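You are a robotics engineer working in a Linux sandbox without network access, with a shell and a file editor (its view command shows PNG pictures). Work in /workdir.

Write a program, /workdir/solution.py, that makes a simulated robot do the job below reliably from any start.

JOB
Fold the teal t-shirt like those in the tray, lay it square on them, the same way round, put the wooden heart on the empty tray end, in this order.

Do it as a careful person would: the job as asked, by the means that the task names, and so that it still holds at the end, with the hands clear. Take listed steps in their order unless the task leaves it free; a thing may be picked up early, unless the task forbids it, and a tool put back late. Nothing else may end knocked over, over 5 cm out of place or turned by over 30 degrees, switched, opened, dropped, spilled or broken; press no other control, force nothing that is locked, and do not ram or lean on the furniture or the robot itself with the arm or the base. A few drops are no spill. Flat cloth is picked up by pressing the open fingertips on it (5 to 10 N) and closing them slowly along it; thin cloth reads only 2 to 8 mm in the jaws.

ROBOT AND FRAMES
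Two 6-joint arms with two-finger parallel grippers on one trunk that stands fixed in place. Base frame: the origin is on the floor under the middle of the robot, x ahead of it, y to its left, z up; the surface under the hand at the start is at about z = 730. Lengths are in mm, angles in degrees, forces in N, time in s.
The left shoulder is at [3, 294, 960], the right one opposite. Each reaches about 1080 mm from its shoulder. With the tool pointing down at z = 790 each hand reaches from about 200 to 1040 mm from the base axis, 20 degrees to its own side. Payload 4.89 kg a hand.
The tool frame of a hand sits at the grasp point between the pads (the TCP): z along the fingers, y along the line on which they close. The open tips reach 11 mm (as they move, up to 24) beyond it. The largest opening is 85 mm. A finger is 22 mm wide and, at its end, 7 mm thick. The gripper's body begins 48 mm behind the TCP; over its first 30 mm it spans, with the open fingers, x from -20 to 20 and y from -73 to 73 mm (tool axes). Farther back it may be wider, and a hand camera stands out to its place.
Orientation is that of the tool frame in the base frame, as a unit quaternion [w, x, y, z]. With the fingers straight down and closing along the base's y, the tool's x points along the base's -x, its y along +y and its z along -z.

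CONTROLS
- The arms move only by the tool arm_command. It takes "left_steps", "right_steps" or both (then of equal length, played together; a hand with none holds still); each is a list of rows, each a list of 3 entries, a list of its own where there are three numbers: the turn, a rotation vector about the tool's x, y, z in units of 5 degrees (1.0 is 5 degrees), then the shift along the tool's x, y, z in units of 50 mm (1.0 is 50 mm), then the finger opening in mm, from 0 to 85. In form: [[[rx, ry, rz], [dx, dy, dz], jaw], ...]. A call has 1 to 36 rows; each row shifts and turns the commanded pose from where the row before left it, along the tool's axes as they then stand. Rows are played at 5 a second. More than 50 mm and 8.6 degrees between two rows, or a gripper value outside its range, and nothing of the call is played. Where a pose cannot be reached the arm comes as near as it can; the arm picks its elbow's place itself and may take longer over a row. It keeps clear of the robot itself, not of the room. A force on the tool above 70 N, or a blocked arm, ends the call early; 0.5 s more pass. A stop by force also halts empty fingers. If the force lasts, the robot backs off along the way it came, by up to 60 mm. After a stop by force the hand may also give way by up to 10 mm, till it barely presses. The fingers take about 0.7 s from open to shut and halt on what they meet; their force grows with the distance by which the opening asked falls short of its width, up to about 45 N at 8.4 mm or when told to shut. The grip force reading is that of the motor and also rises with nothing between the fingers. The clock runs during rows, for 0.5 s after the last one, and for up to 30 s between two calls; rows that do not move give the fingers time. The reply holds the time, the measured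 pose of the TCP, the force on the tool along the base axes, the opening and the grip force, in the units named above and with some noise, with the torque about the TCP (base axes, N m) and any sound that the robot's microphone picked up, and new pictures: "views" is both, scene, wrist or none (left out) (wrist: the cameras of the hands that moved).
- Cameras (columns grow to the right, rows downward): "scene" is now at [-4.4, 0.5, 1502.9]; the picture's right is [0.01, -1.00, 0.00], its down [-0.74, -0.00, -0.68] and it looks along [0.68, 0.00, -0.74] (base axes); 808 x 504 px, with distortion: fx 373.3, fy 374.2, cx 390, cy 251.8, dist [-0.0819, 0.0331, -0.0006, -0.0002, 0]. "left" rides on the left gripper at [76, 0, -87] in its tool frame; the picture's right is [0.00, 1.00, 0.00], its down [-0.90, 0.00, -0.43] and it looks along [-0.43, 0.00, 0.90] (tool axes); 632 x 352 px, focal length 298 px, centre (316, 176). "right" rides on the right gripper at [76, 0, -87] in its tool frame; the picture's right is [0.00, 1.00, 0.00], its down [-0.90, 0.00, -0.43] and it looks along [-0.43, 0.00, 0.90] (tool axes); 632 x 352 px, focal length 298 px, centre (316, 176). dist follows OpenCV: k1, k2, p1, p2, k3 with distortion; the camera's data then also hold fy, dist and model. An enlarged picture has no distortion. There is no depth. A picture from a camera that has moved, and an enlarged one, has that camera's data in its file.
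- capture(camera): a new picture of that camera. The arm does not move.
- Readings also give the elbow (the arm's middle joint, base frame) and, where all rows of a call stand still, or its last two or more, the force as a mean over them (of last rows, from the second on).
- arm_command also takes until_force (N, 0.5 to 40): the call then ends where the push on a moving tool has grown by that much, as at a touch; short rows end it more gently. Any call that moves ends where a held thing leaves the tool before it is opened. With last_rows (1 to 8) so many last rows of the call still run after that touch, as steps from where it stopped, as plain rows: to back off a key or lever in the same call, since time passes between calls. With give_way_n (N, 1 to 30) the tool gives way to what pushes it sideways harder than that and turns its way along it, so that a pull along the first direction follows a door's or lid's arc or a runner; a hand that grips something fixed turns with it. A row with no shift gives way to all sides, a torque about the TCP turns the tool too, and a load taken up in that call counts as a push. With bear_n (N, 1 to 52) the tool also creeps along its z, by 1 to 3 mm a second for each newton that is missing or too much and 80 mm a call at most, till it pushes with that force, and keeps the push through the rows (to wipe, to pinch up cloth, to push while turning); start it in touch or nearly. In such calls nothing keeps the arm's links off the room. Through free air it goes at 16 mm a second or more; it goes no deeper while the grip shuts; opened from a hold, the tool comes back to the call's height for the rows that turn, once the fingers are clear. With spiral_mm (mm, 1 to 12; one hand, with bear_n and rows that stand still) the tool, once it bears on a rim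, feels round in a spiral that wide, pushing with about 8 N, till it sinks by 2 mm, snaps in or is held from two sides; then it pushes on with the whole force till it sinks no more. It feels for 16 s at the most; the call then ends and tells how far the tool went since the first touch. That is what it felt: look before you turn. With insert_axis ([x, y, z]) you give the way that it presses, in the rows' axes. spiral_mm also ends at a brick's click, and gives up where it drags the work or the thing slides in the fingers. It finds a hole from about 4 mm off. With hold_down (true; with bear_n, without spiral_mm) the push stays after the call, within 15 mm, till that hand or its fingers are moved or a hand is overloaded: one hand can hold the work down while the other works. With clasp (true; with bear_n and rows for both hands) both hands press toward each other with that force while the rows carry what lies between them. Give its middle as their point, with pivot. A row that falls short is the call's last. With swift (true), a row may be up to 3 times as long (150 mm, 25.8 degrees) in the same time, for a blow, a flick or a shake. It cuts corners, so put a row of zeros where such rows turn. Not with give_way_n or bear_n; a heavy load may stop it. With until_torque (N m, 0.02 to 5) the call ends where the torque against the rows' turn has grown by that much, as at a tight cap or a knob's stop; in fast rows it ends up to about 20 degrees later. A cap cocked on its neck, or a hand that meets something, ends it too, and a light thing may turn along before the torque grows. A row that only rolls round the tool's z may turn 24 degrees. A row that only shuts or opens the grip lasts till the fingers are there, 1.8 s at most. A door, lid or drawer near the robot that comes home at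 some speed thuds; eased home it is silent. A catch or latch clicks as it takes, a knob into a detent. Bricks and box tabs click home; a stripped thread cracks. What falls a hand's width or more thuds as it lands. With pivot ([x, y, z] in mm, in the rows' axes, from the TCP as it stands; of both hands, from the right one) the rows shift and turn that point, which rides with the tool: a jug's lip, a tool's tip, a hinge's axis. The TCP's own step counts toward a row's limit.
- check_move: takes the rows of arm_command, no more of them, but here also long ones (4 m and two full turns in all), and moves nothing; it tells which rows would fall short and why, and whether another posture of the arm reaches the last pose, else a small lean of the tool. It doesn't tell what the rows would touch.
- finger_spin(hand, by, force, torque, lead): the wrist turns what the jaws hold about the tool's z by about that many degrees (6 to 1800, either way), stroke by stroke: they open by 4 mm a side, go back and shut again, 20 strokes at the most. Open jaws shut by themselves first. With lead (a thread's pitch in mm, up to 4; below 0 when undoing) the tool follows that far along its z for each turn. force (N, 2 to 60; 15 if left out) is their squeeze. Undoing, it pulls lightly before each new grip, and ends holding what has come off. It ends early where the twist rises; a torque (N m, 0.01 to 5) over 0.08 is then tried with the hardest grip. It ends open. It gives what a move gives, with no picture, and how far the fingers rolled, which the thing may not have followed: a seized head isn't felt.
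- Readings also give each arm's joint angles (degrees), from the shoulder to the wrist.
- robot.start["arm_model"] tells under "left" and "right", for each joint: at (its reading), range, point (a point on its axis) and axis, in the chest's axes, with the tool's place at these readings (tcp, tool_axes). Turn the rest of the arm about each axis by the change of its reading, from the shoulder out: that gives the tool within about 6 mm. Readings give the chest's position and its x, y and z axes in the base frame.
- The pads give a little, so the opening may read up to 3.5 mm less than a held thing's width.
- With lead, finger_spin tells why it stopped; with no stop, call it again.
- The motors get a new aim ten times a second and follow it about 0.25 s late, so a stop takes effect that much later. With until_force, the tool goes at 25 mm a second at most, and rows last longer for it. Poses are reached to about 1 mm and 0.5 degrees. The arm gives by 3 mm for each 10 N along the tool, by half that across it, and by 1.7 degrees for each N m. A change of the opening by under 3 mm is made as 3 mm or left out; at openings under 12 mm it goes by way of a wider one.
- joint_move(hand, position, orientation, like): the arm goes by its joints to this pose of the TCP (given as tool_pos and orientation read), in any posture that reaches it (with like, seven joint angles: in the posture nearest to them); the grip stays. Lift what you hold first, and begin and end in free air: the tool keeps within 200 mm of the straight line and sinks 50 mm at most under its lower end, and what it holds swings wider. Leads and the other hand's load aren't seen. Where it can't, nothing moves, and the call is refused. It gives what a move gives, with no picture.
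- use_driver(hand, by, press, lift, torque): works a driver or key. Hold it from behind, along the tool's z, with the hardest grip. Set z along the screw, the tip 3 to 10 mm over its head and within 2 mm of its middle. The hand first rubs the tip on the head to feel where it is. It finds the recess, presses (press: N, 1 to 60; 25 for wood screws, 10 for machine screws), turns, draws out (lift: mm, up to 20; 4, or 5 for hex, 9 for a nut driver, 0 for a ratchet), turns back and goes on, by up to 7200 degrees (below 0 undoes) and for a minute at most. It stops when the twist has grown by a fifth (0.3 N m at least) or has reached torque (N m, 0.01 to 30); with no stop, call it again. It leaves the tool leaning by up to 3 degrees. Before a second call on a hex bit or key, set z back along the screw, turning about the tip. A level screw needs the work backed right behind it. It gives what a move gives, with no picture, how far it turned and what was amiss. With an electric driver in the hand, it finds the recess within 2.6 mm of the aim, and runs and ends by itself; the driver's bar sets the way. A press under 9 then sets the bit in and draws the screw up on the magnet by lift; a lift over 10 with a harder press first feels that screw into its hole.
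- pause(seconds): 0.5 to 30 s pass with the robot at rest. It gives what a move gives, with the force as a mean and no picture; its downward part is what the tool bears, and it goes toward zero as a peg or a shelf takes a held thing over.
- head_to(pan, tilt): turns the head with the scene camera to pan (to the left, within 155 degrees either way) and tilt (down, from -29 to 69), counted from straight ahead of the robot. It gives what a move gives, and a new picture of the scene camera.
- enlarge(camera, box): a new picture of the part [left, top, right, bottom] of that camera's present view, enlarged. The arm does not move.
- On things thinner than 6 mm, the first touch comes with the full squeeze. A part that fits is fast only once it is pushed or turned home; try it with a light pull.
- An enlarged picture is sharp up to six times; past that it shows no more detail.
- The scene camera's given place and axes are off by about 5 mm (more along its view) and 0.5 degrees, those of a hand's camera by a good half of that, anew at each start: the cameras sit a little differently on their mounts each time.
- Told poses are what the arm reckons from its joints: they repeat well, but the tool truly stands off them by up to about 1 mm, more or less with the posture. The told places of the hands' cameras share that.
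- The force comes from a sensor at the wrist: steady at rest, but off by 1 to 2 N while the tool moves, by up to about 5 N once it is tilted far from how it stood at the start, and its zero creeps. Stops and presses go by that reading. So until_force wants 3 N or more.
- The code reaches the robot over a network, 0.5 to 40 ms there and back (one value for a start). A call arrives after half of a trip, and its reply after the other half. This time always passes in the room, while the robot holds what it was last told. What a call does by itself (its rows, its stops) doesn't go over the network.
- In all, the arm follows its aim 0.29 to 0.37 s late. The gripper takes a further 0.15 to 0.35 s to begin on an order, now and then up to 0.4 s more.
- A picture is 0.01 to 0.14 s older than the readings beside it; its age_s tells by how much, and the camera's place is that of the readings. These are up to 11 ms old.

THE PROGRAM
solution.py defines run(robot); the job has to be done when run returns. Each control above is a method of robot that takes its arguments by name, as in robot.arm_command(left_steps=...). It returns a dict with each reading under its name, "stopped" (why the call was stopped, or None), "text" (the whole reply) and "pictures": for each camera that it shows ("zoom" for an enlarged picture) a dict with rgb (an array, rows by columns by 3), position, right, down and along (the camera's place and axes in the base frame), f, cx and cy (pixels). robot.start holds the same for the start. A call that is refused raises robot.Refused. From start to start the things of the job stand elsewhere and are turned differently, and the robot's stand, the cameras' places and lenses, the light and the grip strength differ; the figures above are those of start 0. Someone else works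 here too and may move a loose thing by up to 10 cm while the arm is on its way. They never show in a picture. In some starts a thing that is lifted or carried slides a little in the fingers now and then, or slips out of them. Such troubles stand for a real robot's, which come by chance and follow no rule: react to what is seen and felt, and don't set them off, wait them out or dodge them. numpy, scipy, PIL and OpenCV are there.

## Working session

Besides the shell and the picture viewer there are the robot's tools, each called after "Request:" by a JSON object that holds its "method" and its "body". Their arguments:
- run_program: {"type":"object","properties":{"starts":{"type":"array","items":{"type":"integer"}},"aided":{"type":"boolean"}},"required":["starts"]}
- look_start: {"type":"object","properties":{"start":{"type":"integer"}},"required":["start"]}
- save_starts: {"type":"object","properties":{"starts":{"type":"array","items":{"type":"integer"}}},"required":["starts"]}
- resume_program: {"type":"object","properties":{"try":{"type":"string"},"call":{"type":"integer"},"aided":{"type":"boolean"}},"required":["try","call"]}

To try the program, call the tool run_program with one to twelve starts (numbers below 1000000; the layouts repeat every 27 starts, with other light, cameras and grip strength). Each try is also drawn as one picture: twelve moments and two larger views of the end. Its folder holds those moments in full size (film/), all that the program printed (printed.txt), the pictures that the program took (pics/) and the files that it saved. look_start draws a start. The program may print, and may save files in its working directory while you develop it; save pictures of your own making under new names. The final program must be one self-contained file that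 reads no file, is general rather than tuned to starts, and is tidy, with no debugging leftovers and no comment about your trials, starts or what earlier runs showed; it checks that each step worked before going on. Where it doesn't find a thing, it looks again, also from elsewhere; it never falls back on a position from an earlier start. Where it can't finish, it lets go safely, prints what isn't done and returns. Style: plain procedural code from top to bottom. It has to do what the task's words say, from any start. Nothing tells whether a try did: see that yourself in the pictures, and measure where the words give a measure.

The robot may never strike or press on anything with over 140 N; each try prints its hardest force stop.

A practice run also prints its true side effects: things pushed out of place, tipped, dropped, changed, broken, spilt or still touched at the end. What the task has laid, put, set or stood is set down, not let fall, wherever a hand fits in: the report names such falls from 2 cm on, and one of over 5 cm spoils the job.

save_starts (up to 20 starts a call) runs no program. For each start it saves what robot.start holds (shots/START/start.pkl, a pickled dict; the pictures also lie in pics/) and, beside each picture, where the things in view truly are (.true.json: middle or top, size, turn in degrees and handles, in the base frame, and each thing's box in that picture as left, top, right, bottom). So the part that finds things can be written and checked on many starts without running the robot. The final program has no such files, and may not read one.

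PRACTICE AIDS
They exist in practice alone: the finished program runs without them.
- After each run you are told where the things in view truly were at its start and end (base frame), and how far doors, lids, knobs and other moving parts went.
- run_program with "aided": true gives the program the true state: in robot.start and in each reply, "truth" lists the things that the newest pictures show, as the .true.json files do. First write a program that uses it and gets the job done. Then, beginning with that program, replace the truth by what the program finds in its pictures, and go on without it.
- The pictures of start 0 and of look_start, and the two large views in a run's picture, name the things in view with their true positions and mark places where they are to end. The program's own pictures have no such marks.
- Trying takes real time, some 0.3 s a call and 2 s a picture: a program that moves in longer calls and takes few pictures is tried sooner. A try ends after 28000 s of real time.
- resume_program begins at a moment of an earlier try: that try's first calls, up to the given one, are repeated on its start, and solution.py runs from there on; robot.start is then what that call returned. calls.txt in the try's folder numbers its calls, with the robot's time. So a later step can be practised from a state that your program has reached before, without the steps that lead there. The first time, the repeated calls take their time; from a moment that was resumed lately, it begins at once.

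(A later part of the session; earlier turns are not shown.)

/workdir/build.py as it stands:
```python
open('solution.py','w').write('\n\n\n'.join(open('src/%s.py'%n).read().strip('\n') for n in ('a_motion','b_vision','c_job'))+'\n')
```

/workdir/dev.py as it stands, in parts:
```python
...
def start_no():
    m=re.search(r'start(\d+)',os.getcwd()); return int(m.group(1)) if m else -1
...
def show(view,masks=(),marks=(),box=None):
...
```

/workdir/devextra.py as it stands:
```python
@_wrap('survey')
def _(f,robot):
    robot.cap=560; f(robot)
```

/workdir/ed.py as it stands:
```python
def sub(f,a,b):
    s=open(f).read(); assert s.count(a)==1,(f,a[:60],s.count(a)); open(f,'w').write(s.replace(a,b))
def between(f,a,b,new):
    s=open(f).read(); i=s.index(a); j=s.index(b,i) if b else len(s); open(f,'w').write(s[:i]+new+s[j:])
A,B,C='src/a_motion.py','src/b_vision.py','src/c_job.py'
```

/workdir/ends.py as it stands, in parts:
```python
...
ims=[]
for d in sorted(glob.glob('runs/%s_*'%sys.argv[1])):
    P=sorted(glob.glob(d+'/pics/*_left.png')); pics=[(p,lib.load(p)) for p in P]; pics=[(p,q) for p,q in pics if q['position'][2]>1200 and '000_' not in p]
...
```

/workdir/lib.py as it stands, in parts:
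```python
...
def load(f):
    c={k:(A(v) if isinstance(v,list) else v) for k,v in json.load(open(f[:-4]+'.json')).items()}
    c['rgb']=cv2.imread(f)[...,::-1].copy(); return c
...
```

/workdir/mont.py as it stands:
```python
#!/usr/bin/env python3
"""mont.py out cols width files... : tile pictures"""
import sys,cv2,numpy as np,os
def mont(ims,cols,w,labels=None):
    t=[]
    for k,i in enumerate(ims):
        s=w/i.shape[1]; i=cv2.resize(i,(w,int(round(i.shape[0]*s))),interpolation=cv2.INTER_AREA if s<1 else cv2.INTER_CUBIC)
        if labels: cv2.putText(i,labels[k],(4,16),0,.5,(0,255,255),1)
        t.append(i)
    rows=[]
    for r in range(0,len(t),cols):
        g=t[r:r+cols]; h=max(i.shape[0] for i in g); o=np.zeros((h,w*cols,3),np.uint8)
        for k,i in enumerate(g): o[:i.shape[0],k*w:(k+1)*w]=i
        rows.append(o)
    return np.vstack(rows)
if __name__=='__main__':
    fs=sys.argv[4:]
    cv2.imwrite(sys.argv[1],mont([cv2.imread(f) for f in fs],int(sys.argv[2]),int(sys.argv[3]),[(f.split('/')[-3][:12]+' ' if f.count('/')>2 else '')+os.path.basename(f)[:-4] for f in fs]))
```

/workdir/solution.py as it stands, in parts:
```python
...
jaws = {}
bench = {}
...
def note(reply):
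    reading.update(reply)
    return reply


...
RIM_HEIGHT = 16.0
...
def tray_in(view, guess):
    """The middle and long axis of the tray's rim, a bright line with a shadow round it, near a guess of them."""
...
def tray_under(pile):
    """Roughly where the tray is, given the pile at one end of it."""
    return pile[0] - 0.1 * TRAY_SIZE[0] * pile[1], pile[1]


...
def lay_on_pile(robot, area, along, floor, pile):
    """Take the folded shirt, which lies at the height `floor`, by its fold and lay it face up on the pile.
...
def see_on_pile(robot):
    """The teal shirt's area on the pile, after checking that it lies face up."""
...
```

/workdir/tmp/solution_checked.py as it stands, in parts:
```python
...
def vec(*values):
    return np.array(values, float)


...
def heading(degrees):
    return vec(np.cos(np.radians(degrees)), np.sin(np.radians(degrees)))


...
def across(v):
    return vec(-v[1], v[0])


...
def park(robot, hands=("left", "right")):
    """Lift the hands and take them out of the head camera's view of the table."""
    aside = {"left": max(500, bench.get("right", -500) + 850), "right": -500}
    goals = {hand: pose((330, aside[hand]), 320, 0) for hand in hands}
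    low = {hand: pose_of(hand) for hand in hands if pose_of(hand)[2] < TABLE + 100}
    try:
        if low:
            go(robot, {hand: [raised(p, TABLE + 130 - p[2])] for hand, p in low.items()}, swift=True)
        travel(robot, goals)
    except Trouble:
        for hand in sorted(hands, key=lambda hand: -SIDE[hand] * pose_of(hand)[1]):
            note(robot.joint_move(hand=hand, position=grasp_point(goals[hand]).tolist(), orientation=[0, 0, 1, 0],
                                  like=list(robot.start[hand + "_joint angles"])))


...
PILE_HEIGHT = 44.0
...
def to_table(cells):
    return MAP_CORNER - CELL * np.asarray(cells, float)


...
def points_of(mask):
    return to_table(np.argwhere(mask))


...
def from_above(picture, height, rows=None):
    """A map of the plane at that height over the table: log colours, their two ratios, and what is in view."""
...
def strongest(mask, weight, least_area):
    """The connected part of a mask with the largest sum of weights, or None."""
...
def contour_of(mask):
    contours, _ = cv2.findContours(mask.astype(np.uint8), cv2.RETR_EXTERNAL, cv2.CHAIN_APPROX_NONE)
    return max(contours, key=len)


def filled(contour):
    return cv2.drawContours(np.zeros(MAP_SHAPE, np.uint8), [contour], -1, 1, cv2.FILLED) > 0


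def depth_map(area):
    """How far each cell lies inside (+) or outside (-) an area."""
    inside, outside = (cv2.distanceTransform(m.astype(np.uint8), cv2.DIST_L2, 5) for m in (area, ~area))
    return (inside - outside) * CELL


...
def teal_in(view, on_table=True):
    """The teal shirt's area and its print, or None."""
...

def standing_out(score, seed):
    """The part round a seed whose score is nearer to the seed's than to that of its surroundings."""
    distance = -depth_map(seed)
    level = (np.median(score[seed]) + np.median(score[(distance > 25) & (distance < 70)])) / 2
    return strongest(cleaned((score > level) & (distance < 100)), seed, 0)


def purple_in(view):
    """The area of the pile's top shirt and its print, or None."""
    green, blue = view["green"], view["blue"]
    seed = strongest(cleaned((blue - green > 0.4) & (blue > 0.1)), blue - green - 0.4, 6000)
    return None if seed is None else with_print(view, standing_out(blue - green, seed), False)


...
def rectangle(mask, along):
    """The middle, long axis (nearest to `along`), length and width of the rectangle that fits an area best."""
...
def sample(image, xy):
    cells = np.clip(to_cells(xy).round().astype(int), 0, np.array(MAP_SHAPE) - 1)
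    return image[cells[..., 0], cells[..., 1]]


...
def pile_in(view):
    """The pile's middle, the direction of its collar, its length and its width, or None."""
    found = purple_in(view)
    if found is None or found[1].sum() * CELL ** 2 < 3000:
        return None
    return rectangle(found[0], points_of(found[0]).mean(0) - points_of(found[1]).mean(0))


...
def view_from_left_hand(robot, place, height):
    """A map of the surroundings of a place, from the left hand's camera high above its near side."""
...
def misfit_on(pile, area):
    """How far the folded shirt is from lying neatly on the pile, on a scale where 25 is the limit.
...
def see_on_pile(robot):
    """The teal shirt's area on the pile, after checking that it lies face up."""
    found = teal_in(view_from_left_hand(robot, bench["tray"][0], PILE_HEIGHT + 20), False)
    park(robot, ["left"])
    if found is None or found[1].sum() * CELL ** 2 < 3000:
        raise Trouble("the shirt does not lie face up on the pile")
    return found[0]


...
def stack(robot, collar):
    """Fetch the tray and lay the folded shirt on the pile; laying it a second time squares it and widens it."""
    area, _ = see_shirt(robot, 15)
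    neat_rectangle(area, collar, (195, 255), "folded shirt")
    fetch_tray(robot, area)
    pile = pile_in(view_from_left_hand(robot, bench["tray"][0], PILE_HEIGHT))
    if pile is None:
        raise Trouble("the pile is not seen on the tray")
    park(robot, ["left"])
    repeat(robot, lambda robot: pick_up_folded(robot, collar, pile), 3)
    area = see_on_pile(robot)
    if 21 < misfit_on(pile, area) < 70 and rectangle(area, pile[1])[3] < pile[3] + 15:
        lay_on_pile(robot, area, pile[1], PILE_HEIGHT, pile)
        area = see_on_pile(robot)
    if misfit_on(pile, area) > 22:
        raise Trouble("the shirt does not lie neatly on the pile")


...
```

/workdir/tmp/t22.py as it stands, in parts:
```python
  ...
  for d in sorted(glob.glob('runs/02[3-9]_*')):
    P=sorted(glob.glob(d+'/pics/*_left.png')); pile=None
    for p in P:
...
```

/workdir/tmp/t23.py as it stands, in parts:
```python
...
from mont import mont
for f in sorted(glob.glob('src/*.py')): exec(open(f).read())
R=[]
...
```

View /workdir/tmp/m.png

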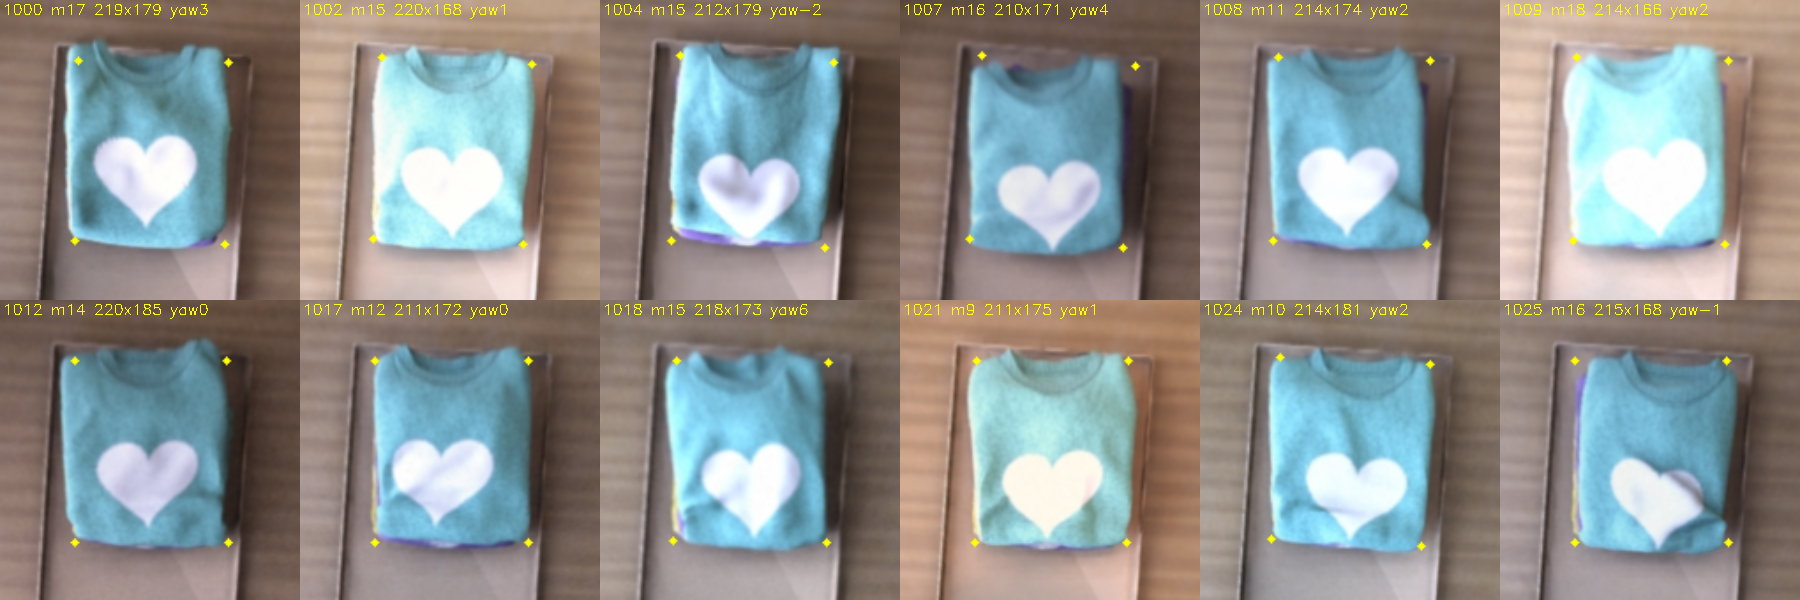

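```bash
cd /workdir && cat > pleat.py <<'EOF'
import sys,glob,json,re; sys.path.insert(0,'/workdir')
from dev import *
from mont import mont
for f in sorted(glob.glob('src/*.py')): exec(open(f).read())
def sharp(v,found):
    pal=v['logs'].min(2); w=found[1]
    d=depth_map(w)
    lv=(np.median(pal[d>6])+np.median(pal[(d<-6)&(d>-16)&found[0]]))/2
    return filled(contour_of(strongest((pal>lv)&(d>-8),w*1.0,0)))
def differ(a,b):
    pa,pb=points_of(a),points_of(b)
    best=1e9
    dm=depth_map(a)
    cb=to_table(contour_of(b)[:,0,::-1])-pb.mean(0)
    for ang in np.arange(-14,14.1,1):
        R=np.stack([heading(ang),across(heading(ang))])
        for s in itertools.product((-4,-2,0,2,4),repeat=2):
            q=cb@R+pa.mean(0)+vec(*s)
            e=np.abs(sample(dm,q))
            c=np.sqrt((e**2).mean())
            if c<best: best=c; mx=e.max()
    return best,mx
ims=[];rows=[]
for d in sorted(sum([glob.glob('runs/%s_*'%a) for a in sys.argv[1:]],[])):
    P=sorted(glob.glob(d+'/pics/*_left.png')); pics=[(p,lib.load(p)) for p in P]; pics=[(p,q) for p,q in pics if q['position'][2]>1200 and '000_' not in p]
    pile=None; n=0
    for p,q in pics:
        vp=from_above(q,PILE_HEIGHT); pl=pile_in(vp)
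        v=from_above(q,PILE_HEIGHT+20); t=teal_in(v,False)
        if pl is not None and pl[2]>190 and pl[3]>160: pile=pl; pos=q['position']; pp=sharp(vp,purple_in(vp)); continue
        if pile is not None and t is not None and np.linalg.norm(q['position']-pos)<8 and t[1].sum()>500:
            tp=sharp(v,t); r,mx=differ(tp,pp)
            s='%s r%.2f d%.1f %.0f'%(d[5:8]+'_'+d[14:],tp.sum()/pp.sum(),r,mx); print(s,tp.sum()*4,pp.sum()*4,'m%.0f'%misfit_on(pile,t[0]),p)
            im=show(v,(),[],(*pile[0],150)).copy(); im=cv2.resize(im,(220,220)); cv2.putText(im,s,(2,12),0,.42,(0,255,255),1); rows.append((r,im))
rows.sort(key=lambda x:-x[0])
cv2.imwrite('tmp/m.png',mont([im for _,im in rows],9,220))
EOF
python3 pleat.py 024 025 026
```

```text
024_28 r0.90 d3.3 10 6240 6948 m19 runs/024_start28/pics/232_left.png
024_30 r1.33 d9.2 28 9768 7372 m22 runs/024_start30/pics/263_left.png
024_30 r1.27 d10.2 28 9380 7372 m13 runs/024_start30/pics/278_left.png
024_31 r1.01 d3.2 10 7328 7232 m13 runs/024_start31/pics/167_left.png
024_32 r1.08 d3.9 13 7684 7088 m16 runs/024_start32/pics/209_left.png
024_33 r1.05 d3.5 10 7524 7184 m10 runs/024_start33/pics/196_left.png
024_34 r1.07 d4.0 13 7576 7104 m20 runs/024_start34/pics/212_left.png
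024_35 r1.01 d3.4 8 7192 7112 m19 runs/024_start35/pics/177_left.png
024_36 r1.14 d5.0 11 8076 7104 m16 runs/024_start36/pics/282_left.png
024_40 r1.01 d3.2 7 7196 7124 m18 runs/024_start40/pics/178_left.png
024_51 r0.96 d3.0 8 6952 7212 m11 runs/024_start51/pics/192_left.png
024_52 r1.00 d4.0 11 7100 7092 m14 runs/024_start52/pics/196_left.png
024_53 r0.94 d3.5 10 6836 7268 m19 runs/024_start53/pics/217_left.png
025_108 r1.03 d3.3 11 7256 7064 m13 runs/025_start108/pics/197_left.png
025_110 r1.04 d3.6 10 7524 7248 m16 runs/025_start110/pics/266_left.png
025_118 r1.06 d3.9 13 7284 6880 m22 runs/025_start118/pics/178_left.png
025_118 r0.98 d4.6 14 6760 6880 m13 runs/025_start118/pics/194_left.png
025_119 r0.99 d3.2 10 6912 6956 m17 runs/025_start119/pics/207_left.png
025_120 r1.02 d3.5 11 7316 7168 m17 runs/025_start120/pics/221_left.png
025_122 r1.02 d3.4 11 7368 7244 m15 runs/025_start122/pics/231_left.png
025_123 r1.04 d3.4 12 7576 7256 m12 runs/025_start123/pics/222_left.png
025_124 r1.10 d4.5 16 8380 7616 m18 runs/025_start124/pics/190_left.png
025_125 r1.10 d4.6 11 7636 6920 m13 runs/025_start125/pics/215_left.png
025_128 r0.93 d3.5 10 6628 7136 m17 runs/025_start128/pics/211_left.png
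025_129 r1.04 d3.6 13 7564 7248 m17 runs/025_start129/pics/353_left.png
025_131 r1.03 d3.5 8 7332 7104 m11 runs/025_start131/pics/178_left.png
026_1000 r1.12 d4.3 13 7848 7028 m17 runs/026_start1000/pics/247_left.png
026_1002 r1.42 d10.0 20 10828 7632 m15 runs/026_start1002/pics/189_left.png
026_1004 r0.98 d4.5 13 7136 7272 m22 runs/026_start1004/pics/534_left.png
026_1004 r1.08 d4.5 14 7844 7272 m15 runs/026_start1004/pics/549_left.png
026_1007 r1.02 d3.3 9 7408 7228 m16 runs/026_start1007/pics/165_left.png
026_1008 r1.01 d3.1 10 7264 7204 m11 runs/026_start1008/pics/175_left.png
026_1009 r1.09 d4.1 14 8560 7832 m18 runs/026_start1009/pics/177_left.png
026_1012 r1.00 d3.3 9 7116 7084 m14 runs/026_start1012/pics/191_left.png
026_1017 r1.02 d2.9 8 7300 7172 m12 runs/026_start1017/pics/263_left.png
026_1018 r0.99 d3.6 11 7128 7200 m15 runs/026_start1018/pics/199_left.png
026_1021 r1.00 d3.4 8 7524 7488 m9 runs/026_start1021/pics/177_left.png
026_1024 r0.96 d3.0 7 6960 7228 m10 runs/026_start1024/pics/206_left.png
026_1025 r0.94 d3.5 11 6880 7284 m27 runs/026_start1025/pics/196_left.png
026_1025 r0.80 d8.1 19 5816 7292 m16 runs/026_start1025/pics/389_left.png
```

View /workdir/tmp/m.png

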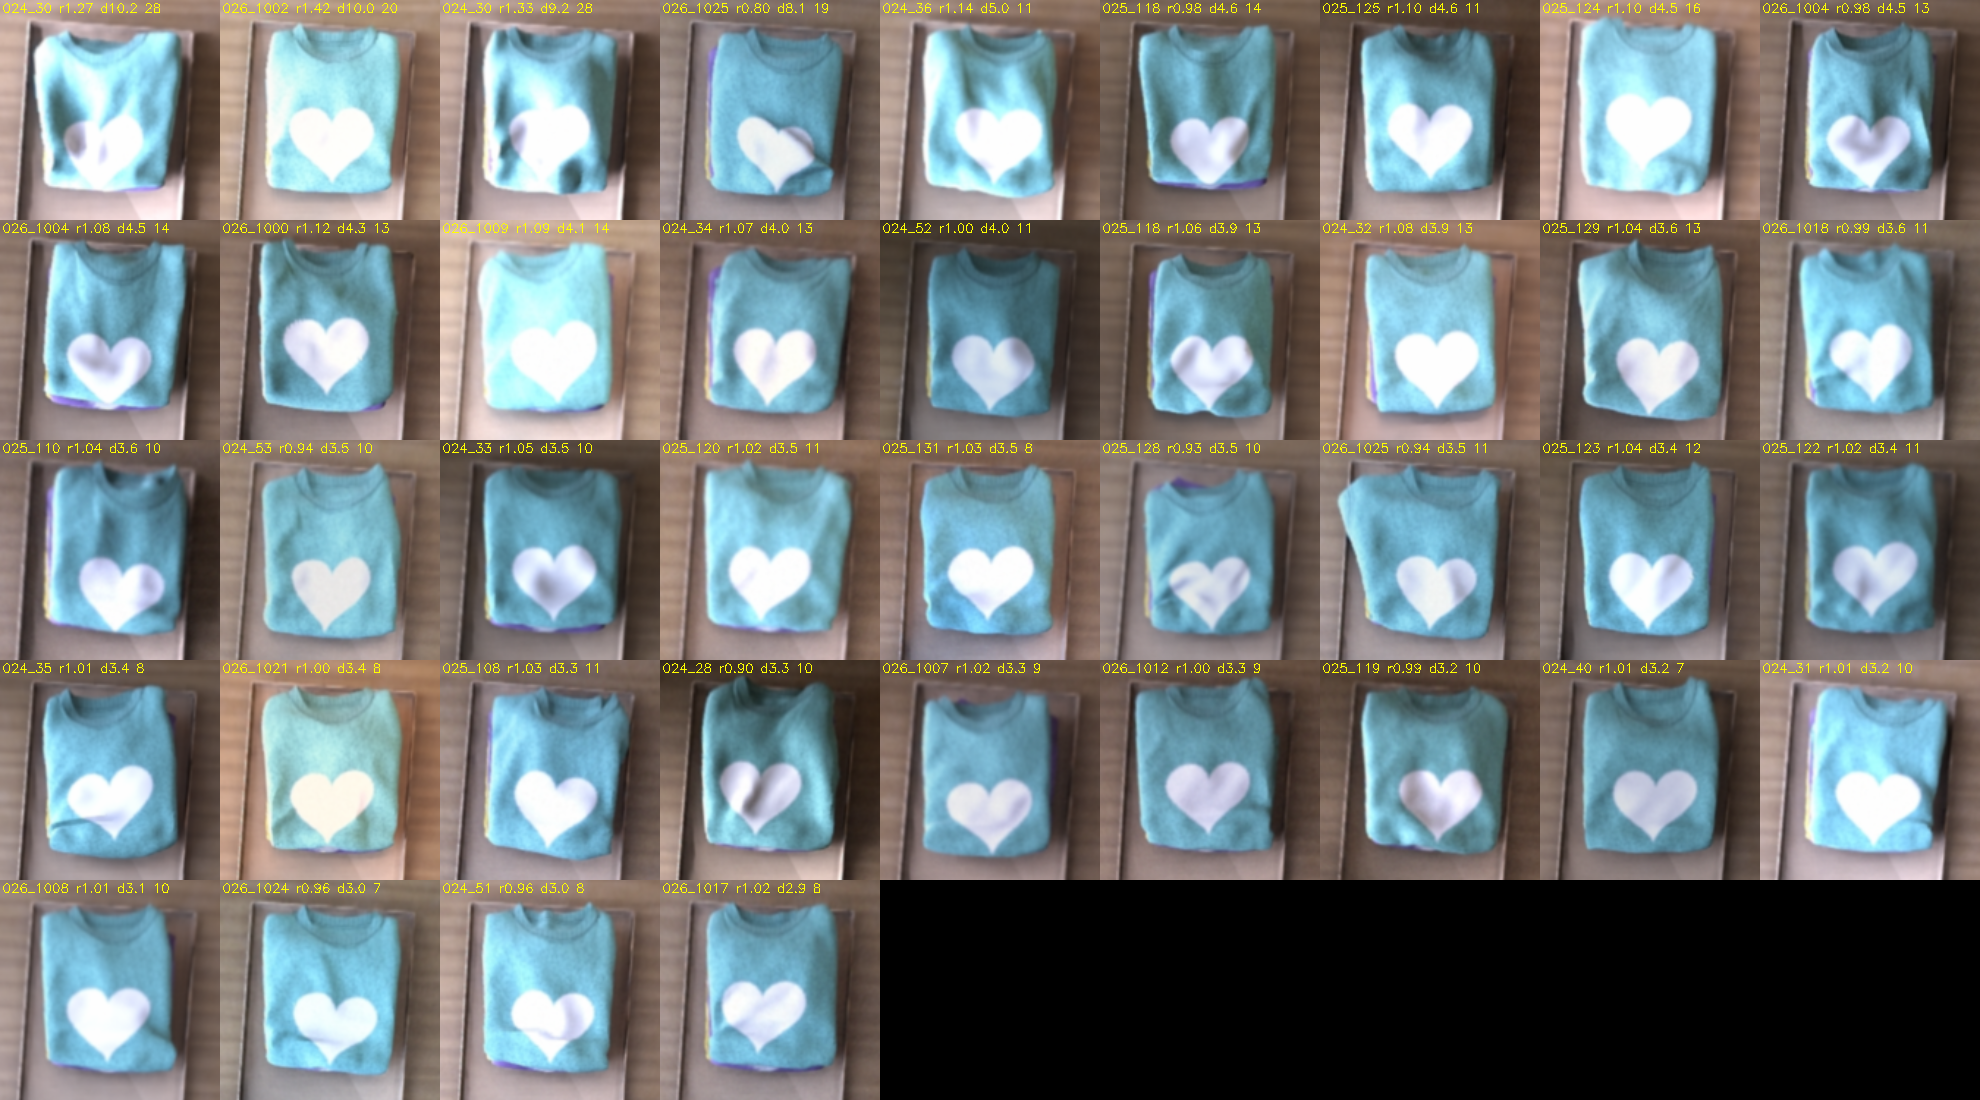

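```bash
cd /workdir && sed -i 's/pp=sharp(vp,purple_in(vp)); continue/pp=purple_in(vp)[1]; continue/; s/tp=sharp(v,t); r,mx=differ(tp,pp)/tp=t[1]; r,mx=-tp.sum()\/pp.sum(),0/' pleat.py && python3 pleat.py 024 025 026 | sort -k2 | head -14; cat tmp/devwrapper.py; cat devsol.py | head -60; sed -n 370,400p runs/026_start1025/calls.txt | cut -c1-150
```

```text
026_1025 r0.80 d-0.8 0 5952 7420 m16 runs/026_start1025/pics/389_left.png
025_128 r0.82 d-0.8 0 5952 7280 m17 runs/025_start128/pics/211_left.png
026_1024 r0.84 d-0.8 0 6140 7280 m10 runs/026_start1024/pics/206_left.png
026_1025 r0.85 d-0.9 0 6356 7464 m27 runs/026_start1025/pics/196_left.png
024_53 r0.86 d-0.9 0 6276 7296 m19 runs/024_start53/pics/217_left.png
024_51 r0.88 d-0.9 0 6528 7396 m11 runs/024_start51/pics/192_left.png
026_1008 r0.90 d-0.9 0 6708 7492 m11 runs/026_start1008/pics/175_left.png
026_1004 r0.90 d-0.9 0 6768 7512 m22 runs/026_start1004/pics/534_left.png
025_118 r0.91 d-0.9 0 6292 6936 m13 runs/025_start118/pics/194_left.png
024_35 r0.91 d-0.9 0 6628 7256 m19 runs/024_start35/pics/177_left.png
026_1018 r0.91 d-0.9 0 6640 7280 m15 runs/026_start1018/pics/199_left.png
025_120 r0.91 d-0.9 0 6700 7336 m17 runs/025_start120/pics/221_left.png
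024_31 r0.91 d-0.9 0 6800 7436 m13 runs/024_start31/pics/167_left.png
025_108 r0.93 d-0.9 0 6780 7276 m13 runs/025_start108/pics/197_left.png
exec(open('/workdir/devsol.py').read())
import sys,glob; sys.path.insert(0,'/workdir')
from dev import *
for _f in sorted(glob.glob('/workdir/src/*.py')): exec(compile(open(_f).read(),_f,'exec'))
_R={}
def _wrap(name):
    def deco(g):
        f=globals()[name]; globals()[name]=lambda *a,**k: g(f,*a,**k)
    return deco
@_wrap('from_above')
def _(f,*a,**k):
    v=f(*a,**k); _R['view']=v; return v
def _save(name,masks=(),marks=(),box=None):
    cv2.imwrite(f"v{_R['r'].n:03d}_{name}.jpg",show(_R['view'],masks,marks,box))
@_wrap('see_shirt')
def _(f,robot,h):
    r=f(robot,h); c=points_of(r[0]); m=(c.min(0)+c.max(0))/2
    who=(['exp']+[fr.name for fr in traceback.extract_stack() if 'src' in fr.filename])[-1]
    print('  SEE',who,'area %.2f'%(r[0].sum()*4/SHIRT_AREA),'white',r[1].sum()*4,m); _save(who,r,(),(*m,max(200,np.ptp(c,axis=0).max()/2+50))); return r
@_wrap('match')
def _(f,area,part,anchor):
    r=f(area,part,anchor); print('  MATCH',anchor,'hem' if anchor>100 else 'whole' if part(np.array([0.]),np.array([300.]))[0] else 'sh','%.1f'%r[1],r[0][0],'%.0f'%bearing(r[0][1])); return r
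@_wrap('covered')
def _(f,*a):
    r=f(*a); print('   cov',a[2:],'%.2f'%r); return r
@_wrap('offset_seen')
def _(f,pic,area,place,h):
    r=f(pic,area,place,h); print('  OFFSET',place,r[0],'%.3f'%r[1]); _save('off',[area],[place,place+r[0]],(*place,130)); return r
@_wrap('plan_corner_lay')
def _(f,area,e):
    r=f(area,e); print('  PLAN','plan_corner','co',None if r is None else [p[0][:2] for p in r.values()],int(r is not None)); return r
@_wrap('misfit_on')
def _(f,*a):
    r=f(*a); print('  MISFIT %.1f'%r); return r
for _n in('plan_final_lay',):
    @_wrap(_n)
    def _(f,edge,*a):
        r=f(edge,*a); print('  PLAN',f.__name__,edge[0],np.array(edge[1]).ravel(),a,'%.0f'%r[0]); return r
@_wrap('rectangle')
def _(f,m,al):
    r=f(m,al); b=(np.abs(in_pattern(r[:2],points_of(m)))-vec(r[3],r[2])/2).max(0)
    print('  RECT',r[0],'%.1f %.0f x %.0f'%(bearing(r[1]),r[2],r[3]),'beyond',b); return r
@_wrap('tray_in')
def _(f,v,g):
    r=f(v,g); print('  TRAY',r[0],'%.1f'%bearing(r[1]),'guess',g[0],'%.1f'%bearing(g[1]))
    _save('tray',(),on_shirt(r,[(125,190),(-125,190),(125,-190),(-125,-190)]),(*r[0],260)); return r
@_wrap('view_from_left_hand')
def _(f,robot,place,h):
    r=f(robot,place,h); _save('lefthand',(),(),(*place,240)); print('  TRUTH',{k:v for k,v in (robot.thing('teal') or {}).items() if k!='box'}); return r
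@_wrap('survey')
def _(f,robot):
    f(robot); print('  BENCH',bench)
@_wrap('see_heart')
def _(f,robot):
    r=f(robot); print('  HEART',r); return r
_run=run
exec(open('/workdir/devextra.py').read())
@logged
def run(robot):
    _R['r']=robot; _run(robot)
370 645.7 s capture
371 647.0 s arm_command
372 649.1 s arm_command
373 649.1 s capture
374 651.3 s arm_command
375 652.5 s arm_command
376 654.8 s arm_command
377 656.4 s arm_command
378 657.8 s arm_command
379 663.5 s arm_command
380 664.9 s arm_command
381 666.1 s arm_command
382 668.1 s arm_command
383 668.1 s capture
384 669.9 s arm_command
385 672.2 s arm_command
386 672.2 s capture
387 674.5 s arm_command
```

```bash
cd /workdir && cat devextra.py; grep -n "" runs/026_start1025/calls.txt | sed -n 1,3p; awk '$1>=385 && $1<=410' runs/026_start1025/calls.txt; ls runs/026_start1025/pics | tail -24; cat runs/026_start1025/printed.txt | head -30; cat dev.py | head -80
```

```text
@_wrap('survey')
def _(f,robot):
    robot.cap=560; f(robot)
1:1 1.7 s arm_command
2:2 2.7 s head_to
3:3 2.8 s capture
385 672.2 s arm_command
386 672.2 s capture
387 674.5 s arm_command
373_left.json
373_left.png
375_scene.json
375_scene.png
376_zoom.json
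376_zoom.png
378_left.json
378_left.png
379_right.json
379_right.png
389_left.json
389_left.png
391_scene.json
391_scene.png
393_right.json
393_right.png
404_left.json
404_left.png
407_left.json
407_left.png
418_left.json
418_left.png
421_left.json
421_left.png
Trying again: the heart is not in the jaws
Trying again: the shirt does not lie neatly on the pile
Done.
"""dev helpers: logging proxy, variants, pictures"""
import sys,os,re,time,traceback,numpy as np,cv2,json,fcntl
sys.path.insert(0,'/workdir')
import lib
np.set_printoptions(suppress=True,precision=0,linewidth=200)
class Proxy:
    def __init__(s,robot):
        s._r=robot; s.start=robot.start; s.Refused=robot.Refused; s.n=0; s.cap=1e9; s.t0=time.time(); s.truth=robot.start.get('truth'); s.q=dict(robot.start)
    def __getattr__(s,name):
        def f(**kw):
            
            if s.q['time']>s.cap: raise KeyError('time cap')
            r=getattr(s._r,name)(**kw); s.n+=1; s.q.update(r); q=s.q
            if r.get('truth'): s.truth=r['truth']
            who='<'.join(fr.name for fr in traceback.extract_stack()[-2:-5:-1])
            print(f"#{s.n} {who} t={q['time']:.0f}", *[f"|{h[0]} {np.array(q[h+'_tool_pos'])} F{np.array(q[h+'_force'])} w{q[h+'_gripper_width']}" for h in('left','right') if name=='arm_command' and h+'_steps' in kw], name if name!='arm_command' else '', (r['stopped'] or '')[:60] ,flush=True)
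            ex=[l[:220] for l in r['text'].split('\n') if not re.match(r'((left|right)(_| joints allow)|stops so far|chest|head|time|taken|stopped in row \d+ \(\w+ hand\): the force on the tool changed)',l) and 'it has an f' not in l]
            if ex: print('    ',ex)
            return r
        return f
    def thing(s,n):
        for t in s.truth or []:
            if n in t['name']: return t
def variant():
    with open('/workdir/tmp/counter','a+') as f:
        fcntl.flock(f,fcntl.LOCK_EX); f.seek(0); n=len(f.read()); f.write('x')
    return n
def start_no():
    m=re.search(r'start(\d+)',os.getcwd()); return int(m.group(1)) if m else -1
def logged(f):
    def g(robot):
        o=sys.stdout; sys.stdout=open('log.txt','w',buffering=1); t0=time.time()
        try: f(Proxy(robot))
        except Exception as e:
            traceback.print_exc(file=sys.stdout); print('EXC',repr(e)[:200],file=o)
        print('real',time.time()-t0); sys.stdout=o
    return g
def snap(robot,name,centre,half=230,z=737):
    cam=robot.capture(camera='scene')['pictures']['scene']
    u=lib.project(cam,[[centre[0]+a,centre[1]+b,z] for a in(-half,half) for b in(-half,half)])
    H,W=cam['rgb'].shape[:2]
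    c=robot.enlarge(camera='scene',box=[int(v) for v in (*np.maximum(u.min(0),0),*np.minimum(u.max(0),[W-1,H-1]))])['pictures']['zoom']
    r,k=np.mgrid[:2*half,:2*half]
    uv=lib.project(c,np.stack([centre[0]+half-r,centre[1]+half-k,np.full(r.shape,z)],-1)).astype(np.float32)
    cv2.imwrite(f'v{robot.n:03d}_{name}.png',cv2.remap(c['rgb'],uv[...,0],uv[...,1],cv2.INTER_LINEAR)[...,::-1])
    print('truth',robot.thing('teal'))
    return cam
def show(view,masks=(),marks=(),box=None):
    im=np.ascontiguousarray(np.clip(np.exp(view['logs'])-4,0,255).astype(np.uint8)[...,::-1])
    for m,c in zip(masks,[(255,255,255),(0,0,255),(0,255,0),(255,0,255)]):
        if m is not None: cv2.drawContours(im,cv2.findContours(m.astype(np.uint8),cv2.RETR_LIST,cv2.CHAIN_APPROX_NONE)[0],-1,c,1)
    for q in marks: cv2.circle(im,(int(round((1150-q[1])/2)),int(round((1300-q[0])/2))),2,(0,255,255),-1)
    if box is not None:
        r,c,h=int((1300-box[0])/2),int((1150-box[1])/2),int(box[2]/2); im=cv2.copyMakeBorder(im,h,h,h,h,0)[r:r+2*h,c:c+2*h]
    return im
```

```bash
cd /workdir && sed -n 325,390p runs/026_start1025/calls.txt | tr '\n' ';'; echo; cat runs/026_start1025/pics/389_left.json; echo; wc -l runs/025_start128/calls.txt runs/024_start35/calls.txt; grep -n capture runs/025_start128/calls.txt | tail -12;  ls runs/025_start128/pics | grep png | tail -12; cat runs/025_start128/pics/211_left.json
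```

```text
325 571.8 s capture;326 574.1 s arm_command;327 574.1 s capture;328 575.9 s arm_command;329 577.0 s arm_command;330 578.5 s arm_command;331 580.1 s arm_command;332 581.3 s arm_command;333 586.9 s arm_command;334 588.3 s arm_command;335 589.5 s arm_command;336 591.3 s arm_command;337 591.3 s capture;338 592.3 s arm_command;339 592.3 s capture;340 593.6 s arm_command;341 593.6 s capture;342 593.7 s enlarge;343 595.8 s arm_command;344 595.8 s capture;345 595.9 s capture;346 597.3 s arm_command;347 600.3 s arm_command;348 603.3 s arm_command;349 606.7 s arm_command;350 611.3 s arm_command;351 612.5 s arm_command;352 613.7 s arm_command;353 615.7 s arm_command;354 617.5 s arm_command;355 617.5 s capture;356 618.8 s arm_command;357 618.8 s capture;358 621.2 s arm_command;359 621.2 s capture;360 622.5 s arm_command;361 626.2 s arm_command;362 628.2 s arm_command;363 636.0 s arm_command;364 637.6 s arm_command;365 639.7 s arm_command;366 641.1 s arm_command;367 642.3 s arm_command;368 644.5 s arm_command;369 645.7 s arm_command;370 645.7 s capture;371 647.0 s arm_command;372 649.1 s arm_command;373 649.1 s capture;374 651.3 s arm_command;375 652.5 s arm_command;376 654.8 s arm_command;377 656.4 s arm_command;378 657.8 s arm_command;379 663.5 s arm_command;380 664.9 s arm_command;381 666.1 s arm_command;382 668.1 s arm_command;383 668.1 s capture;384 669.9 s arm_command;385 672.2 s arm_command;386 672.2 s capture;387 674.5 s arm_command;
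{"position": [393.0, 250.7, 1258.0], "right": [0.0018, 1.0, 0.0055], "down": [0.9041, -0.004, 0.4272], "along": [0.4272, 0.0042, -0.9041], "f": 297.7, "cx": 316.0, "cy": 176.0, "age_s": 0.048}
 216 runs/025_start128/calls.txt
 182 runs/024_start35/calls.txt
 398 total
166:166 272.2 s capture
168:168 273.3 s capture
170:170 274.9 s capture
173:173 278.2 s capture
174:174 278.5 s capture
184:184 304.4 s capture
186:186 306.9 s capture
188:188 309.1 s capture
199:199 333.3 s capture
202:202 336.9 s capture
212:212 355.5 s capture
215:215 359.4 s capture
194_left.png
196_scene.png
197_zoom.png
199_left.png
200_right.png
211_left.png
214_scene.png
216_right.png
228_left.png
231_left.png
242_left.png
246_left.png
{"position": [377.8, 208.3, 1261.1], "right": [-0.0048, 1.0, -0.0009], "down": [0.907, 0.0047, 0.4212], "along": [0.4212, 0.0012, -0.907], "f": 297.7, "cx": 316.0, "cy": 176.0, "age_s": 0.052}
```

```bash
cd /workdir && cp solution.py tmp/solution_v6.py && cat > tmp/relay_extra.py <<'EOF'
def _run(robot):
    import glob as G
    note(robot.start); jaws.update(left=85,right=30)
    d={1025:'026_start1025',128:'025_start128',35:'024_start35'}[start_no()]
    P=sorted(G.glob('/workdir/runs/'+d+'/pics/*_left.png')); pile=None
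    for p in P:
        q=lib.load(p)
        if q['position'][2]>1200 and '000_' not in p:
            pl=pile_in(from_above(q,PILE_HEIGHT))
            if pl is not None and pl[2]>190 and pl[3]>160: pile=pl; pq=q
    bench.update(near=300,right=-500)
    bench['tray']=tray_in(from_above(pq,RIM_HEIGHT),tray_under(pile))
    for k in range(3):
        area=see_on_pile(robot); print('MIS',misfit_on(pile,area))
        if k<2: lay_on_pile(robot,area,pile[1],PILE_HEIGHT,pile)
EOF
cp devextra.py tmp/devextra_old.py; cp tmp/relay_extra.py devextra.py; cp tmp/devwrapper.py solution.py
```

```text
(no output)
```

Request:
{"method": "resume_program", "body": {"try": "026_start1025", "call": 356}}

```text
start 1025: the program ran to its end; ended at 672 s after 31 calls; force stops 0; side effects: tee tray was pushed out of place; picture: runs/027_start1025/film.png
truly, at the start (base frame, mm): teal t-shirt middle [615.0, -368.0, 763.0], its own corners (two of the hem, then the upper outer ends) [[540.0, -311.0, 732.0], [716.0, -300.0, 735.0], [684.0, -367.0, 731.0], [594.0, -369.0, 731.0]], the middle of its top edge [679.0, -389.0, 732.0], 18% lying open; wooden heart middle [934.0, -317.0, 739.0], turned -166.0 degrees; empty tray end top [740.0, 387.0, 734.0], turned -71.0 degrees
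truly, at the end (base frame, mm): teal t-shirt middle [575.0, 240.0, 790.0], its own corners (two of the hem, then the upper outer ends) [[663.0, 266.0, 795.0], [647.0, 241.0, 805.0], [617.0, 207.0, 785.0], [622.0, 277.0, 785.0]], the middle of its top edge [681.0, 227.0, 786.0], 26% lying open; wooden heart middle [1004.0, -314.0, 739.0], turned -168.0 degrees; empty tray end top [414.0, 256.0, 734.0], turned -94.0 degrees
```

Request:
{"method": "resume_program", "body": {"try": "025_start128", "call": 185}}

```text
start 128: the program ran to its end; ended at 361 s after 31 calls; force stops 0; side effects: tee tray was pushed out of place; picture: runs/028_start128/film.png
truly, at the start (base frame, mm): teal t-shirt middle [725.0, -313.0, 763.0], its own corners (two of the hem, then the upper outer ends) [[641.0, -269.0, 732.0], [813.0, -229.0, 735.0], [792.0, -301.0, 731.0], [704.0, -318.0, 731.0]], the middle of its top edge [791.0, -323.0, 732.0], 18% lying open; wooden heart middle [874.0, -350.0, 739.0], turned -176.0 degrees; empty tray end top [676.0, 455.0, 734.0], turned -99.0 degrees
truly, at the end (base frame, mm): teal t-shirt middle [559.0, 184.0, 789.0], its own corners (two of the hem, then the upper outer ends) [[668.0, 225.0, 787.0], [654.0, 107.0, 783.0], [633.0, 94.0, 770.0], [572.0, 213.0, 782.0]], the middle of its top edge [651.0, 193.0, 788.0], 30% lying open; wooden heart middle [901.0, -406.0, 739.0], turned -179.0 degrees; empty tray end top [389.0, 217.0, 734.0], turned -94.0 degrees
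```

```bash
cd /workdir && python3 build.py && ls runs | tail -3
```

```text
026_start1025
027_start1025
028_start128
```

```bash
cd /workdir && grep -h -E "MIS|RECT|EXC|Trouble" runs/027_start1025/log.txt runs/028_start128/log.txt; python3 mont.py tmp/m.png 3 480 runs/027_start1025/*lefthand.jpg runs/028_start128/*lefthand.jpg
```

```text
  RECT [895. 438.] 20.2 208 x 173 beyond [5. 8.]
  RECT [568. 235.] 0.0 209 x 172 beyond [3. 8.]
  RECT [569. 235.] 0.2 207 x 173 beyond [3. 8.]
  RECT [895. 442.] 20.5 208 x 173 beyond [5. 8.]
  RECT [569. 241.] 0.2 207 x 173 beyond [ 3. 10.]
  RECT [571. 241.] 0.1 207 x 172 beyond [3. 8.]
  RECT [566. 236.] -1.9 215 x 168 beyond [6. 9.]
  MISFIT 16.0
MIS 16.01994176314389
  RECT [566. 236.] -1.9 215 x 168 beyond [6. 9.]
  RECT [572. 241.] -1.9 213 x 179 beyond [7. 7.]
  MISFIT 11.2
MIS 11.16089347726696
  RECT [572. 241.] -1.9 213 x 179 beyond [7. 7.]
  RECT [572. 241.] 0.1 209 x 185 beyond [10. 13.]
  MISFIT 17.5
MIS 17.54244730000435
  RECT [835. 421.] -7.3 206 x 172 beyond [4. 7.]
  RECT [569. 194.] -2.8 205 x 172 beyond [5. 7.]
  RECT [550. 194.] 0.0 204 x 170 beyond [5. 8.]
  RECT [565. 194.] -1.3 205 x 171 beyond [4. 7.]
  RECT [547. 195.] -2.9 205 x 172 beyond [4. 7.]
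  RECT [549. 195.] -1.0 205 x 172 beyond [4. 8.]
  RECT [542. 195.] 2.0 204 x 170 beyond [ 4. 13.]
  MISFIT 15.4
MIS 15.3654412262023
  RECT [542. 195.] 2.0 204 x 170 beyond [ 4. 13.]
  RECT [551. 181.] -1.0 202 x 199 beyond [14.  9.]
  MISFIT 28.0
MIS 28.029163846327876
  RECT [551. 181.] -1.0 202 x 199 beyond [14.  9.]
  RECT [553. 180.] -6.0 211 x 212 beyond [17. 13.]
  MISFIT 43.6
MIS 43.612786800053954
```

View /workdir/tmp/m.png

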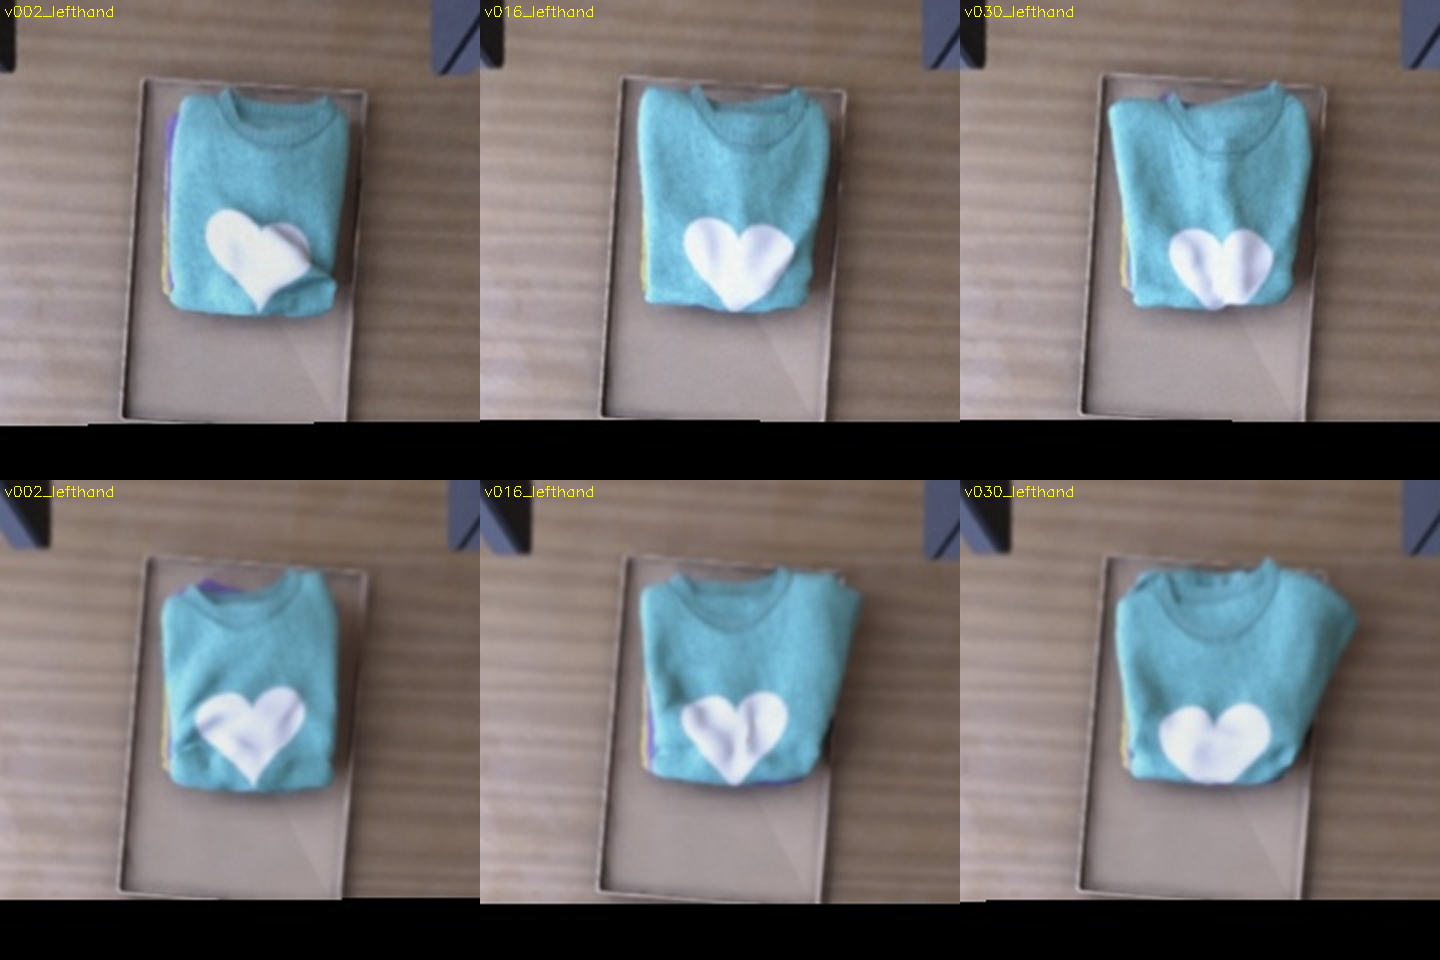

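```bash
cd /workdir && cat > tmp/e1.py <<'EOF'
import sys; sys.path.insert(0,'/workdir')
from ed import *
sub(B,'''def standing_out(score, seed):''','''def print_size(view, area, white):
    """How much of a shirt's print shows, in cells, bounded halfway between its paleness and the cloth's."""
    palest = view["logs"].min(2)
    level = (np.median(palest[white]) + np.median(palest[area & ~white])) / 2
    return ((palest > level) & (depth_map(white) > -8)).sum()


def standing_out(score, seed):''')
sub(C,'''    """The teal shirt's area on the pile, after checking that it lies face up."""
    found = teal_in(view_from_left_hand(robot, bench["tray"][0], PILE_HEIGHT + 20), False)
''','''    """The teal shirt's area on the pile and the size of its print, after checking that it lies face up."""
    view = view_from_left_hand(robot, bench["tray"][0], PILE_HEIGHT + 20)
    found = teal_in(view, False)
''')
sub(C,'''face up on the pile")
    return found[0]
''','''face up on the pile")
    return found[0], print_size(view, *found)
''')
sub(C,'''laying it a second time squares it and widens it."""''','''a second lay squares, smooths and widens it."""''')
sub(C,'''    pile = pile_in(view_from_left_hand(robot, bench["tray"][0], PILE_HEIGHT))
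''','''    view = view_from_left_hand(robot, bench["tray"][0], PILE_HEIGHT)
    pile = pile_in(view)
''')
sub(C,'''    area = see_on_pile(robot)
    if 21 < misfit_on(pile, area) < 70 and rectangle(area, pile[1])[3] < pile[3] + 15:
        lay_on_pile(robot, area, pile[1], PILE_HEIGHT, pile)
        area = see_on_pile(robot)
''','''    area, showing = see_on_pile(robot)
    misfit, pleated = misfit_on(pile, area), showing < 0.86 * print_size(view, *purple_in(view))
    if (pleated or misfit > 21) and misfit < 70 and rectangle(area, pile[1])[3] < pile[3] + 15:
        lay_on_pile(robot, area, pile[1], PILE_HEIGHT, pile)
        area, _ = see_on_pile(robot)
''')
EOF
python3 tmp/e1.py && sed -i 's/pp=purple_in(vp)\[1\]; continue/pp=np.array(print_size(vp,*purple_in(vp))); continue/; s/tp=t\[1\]; r,mx/tp=np.array(print_size(v,*t)); r,mx/' pleat.py && python3 pleat.py 024 025 026 | sort -k2 | cut -c1-50
```

```text
026_1025 r0.80 d-0.8 0 5940 7380 m16 runs/026_star
024_28 r0.86 d-0.9 0 6720 7828 m19 runs/024_start2
025_128 r0.91 d-0.9 0 6564 7236 m17 runs/025_start
024_53 r0.93 d-0.9 0 6836 7352 m19 runs/024_start5
026_1025 r0.93 d-0.9 0 6912 7396 m27 runs/026_star
025_118 r0.94 d-0.9 0 6592 7048 m13 runs/025_start
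026_1024 r0.95 d-1.0 0 7008 7360 m10 runs/026_star
024_51 r0.96 d-1.0 0 7056 7320 m11 runs/024_start5
026_1012 r0.98 d-1.0 0 7216 7356 m14 runs/026_star
026_1018 r0.98 d-1.0 0 7216 7384 m15 runs/026_star
025_119 r0.99 d-1.0 0 7096 7152 m17 runs/025_start
024_40 r0.99 d-1.0 0 7208 7264 m18 runs/024_start4
026_1008 r0.99 d-1.0 0 7312 7408 m11 runs/026_star
026_1004 r0.99 d-1.0 0 7544 7588 m22 runs/026_star
025_108 r1.00 d-1.0 0 7248 7252 m13 runs/025_start
024_35 r1.00 d-1.0 0 7316 7352 m19 runs/024_start3
024_31 r1.00 d-1.0 0 7340 7348 m13 runs/024_start3
026_1007 r1.00 d-1.0 0 7420 7456 m16 runs/026_star
025_122 r1.00 d-1.0 0 7448 7412 m15 runs/025_start
024_52 r1.00 d-1.0 0 7472 7464 m14 runs/024_start5
026_1021 r1.00 d-1.0 0 7552 7560 m9 runs/026_start
025_131 r1.01 d-1.0 0 7356 7280 m11 runs/025_start
025_120 r1.01 d-1.0 0 7364 7324 m17 runs/025_start
026_1017 r1.01 d-1.0 0 7440 7340 m12 runs/026_star
025_110 r1.01 d-1.0 0 7672 7588 m16 runs/025_start
024_33 r1.02 d-1.0 0 7620 7496 m10 runs/024_start3
025_129 r1.03 d-1.0 0 7600 7356 m17 runs/025_start
025_123 r1.03 d-1.0 0 7680 7428 m12 runs/025_start
026_1004 r1.03 d-1.0 0 7820 7588 m15 runs/026_star
025_118 r1.04 d-1.0 0 7356 7048 m22 runs/025_start
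024_34 r1.04 d-1.0 0 7704 7376 m20 runs/024_start3
024_32 r1.07 d-1.1 0 7696 7220 m16 runs/024_start3
026_1009 r1.08 d-1.1 0 8580 7940 m18 runs/026_star
026_1000 r1.09 d-1.1 0 7880 7244 m17 runs/026_star
025_124 r1.09 d-1.1 0 8508 7812 m18 runs/025_start
025_125 r1.10 d-1.1 0 8060 7348 m13 runs/025_start
024_36 r1.13 d-1.1 0 8352 7400 m16 runs/024_start3
024_30 r1.27 d-1.3 0 9824 7732 m13 runs/024_start3
024_30 r1.30 d-1.3 0 10068 7732 m22 runs/024_start
026_1002 r1.40 d-1.4 0 10948 7828 m15 runs/026_sta
```

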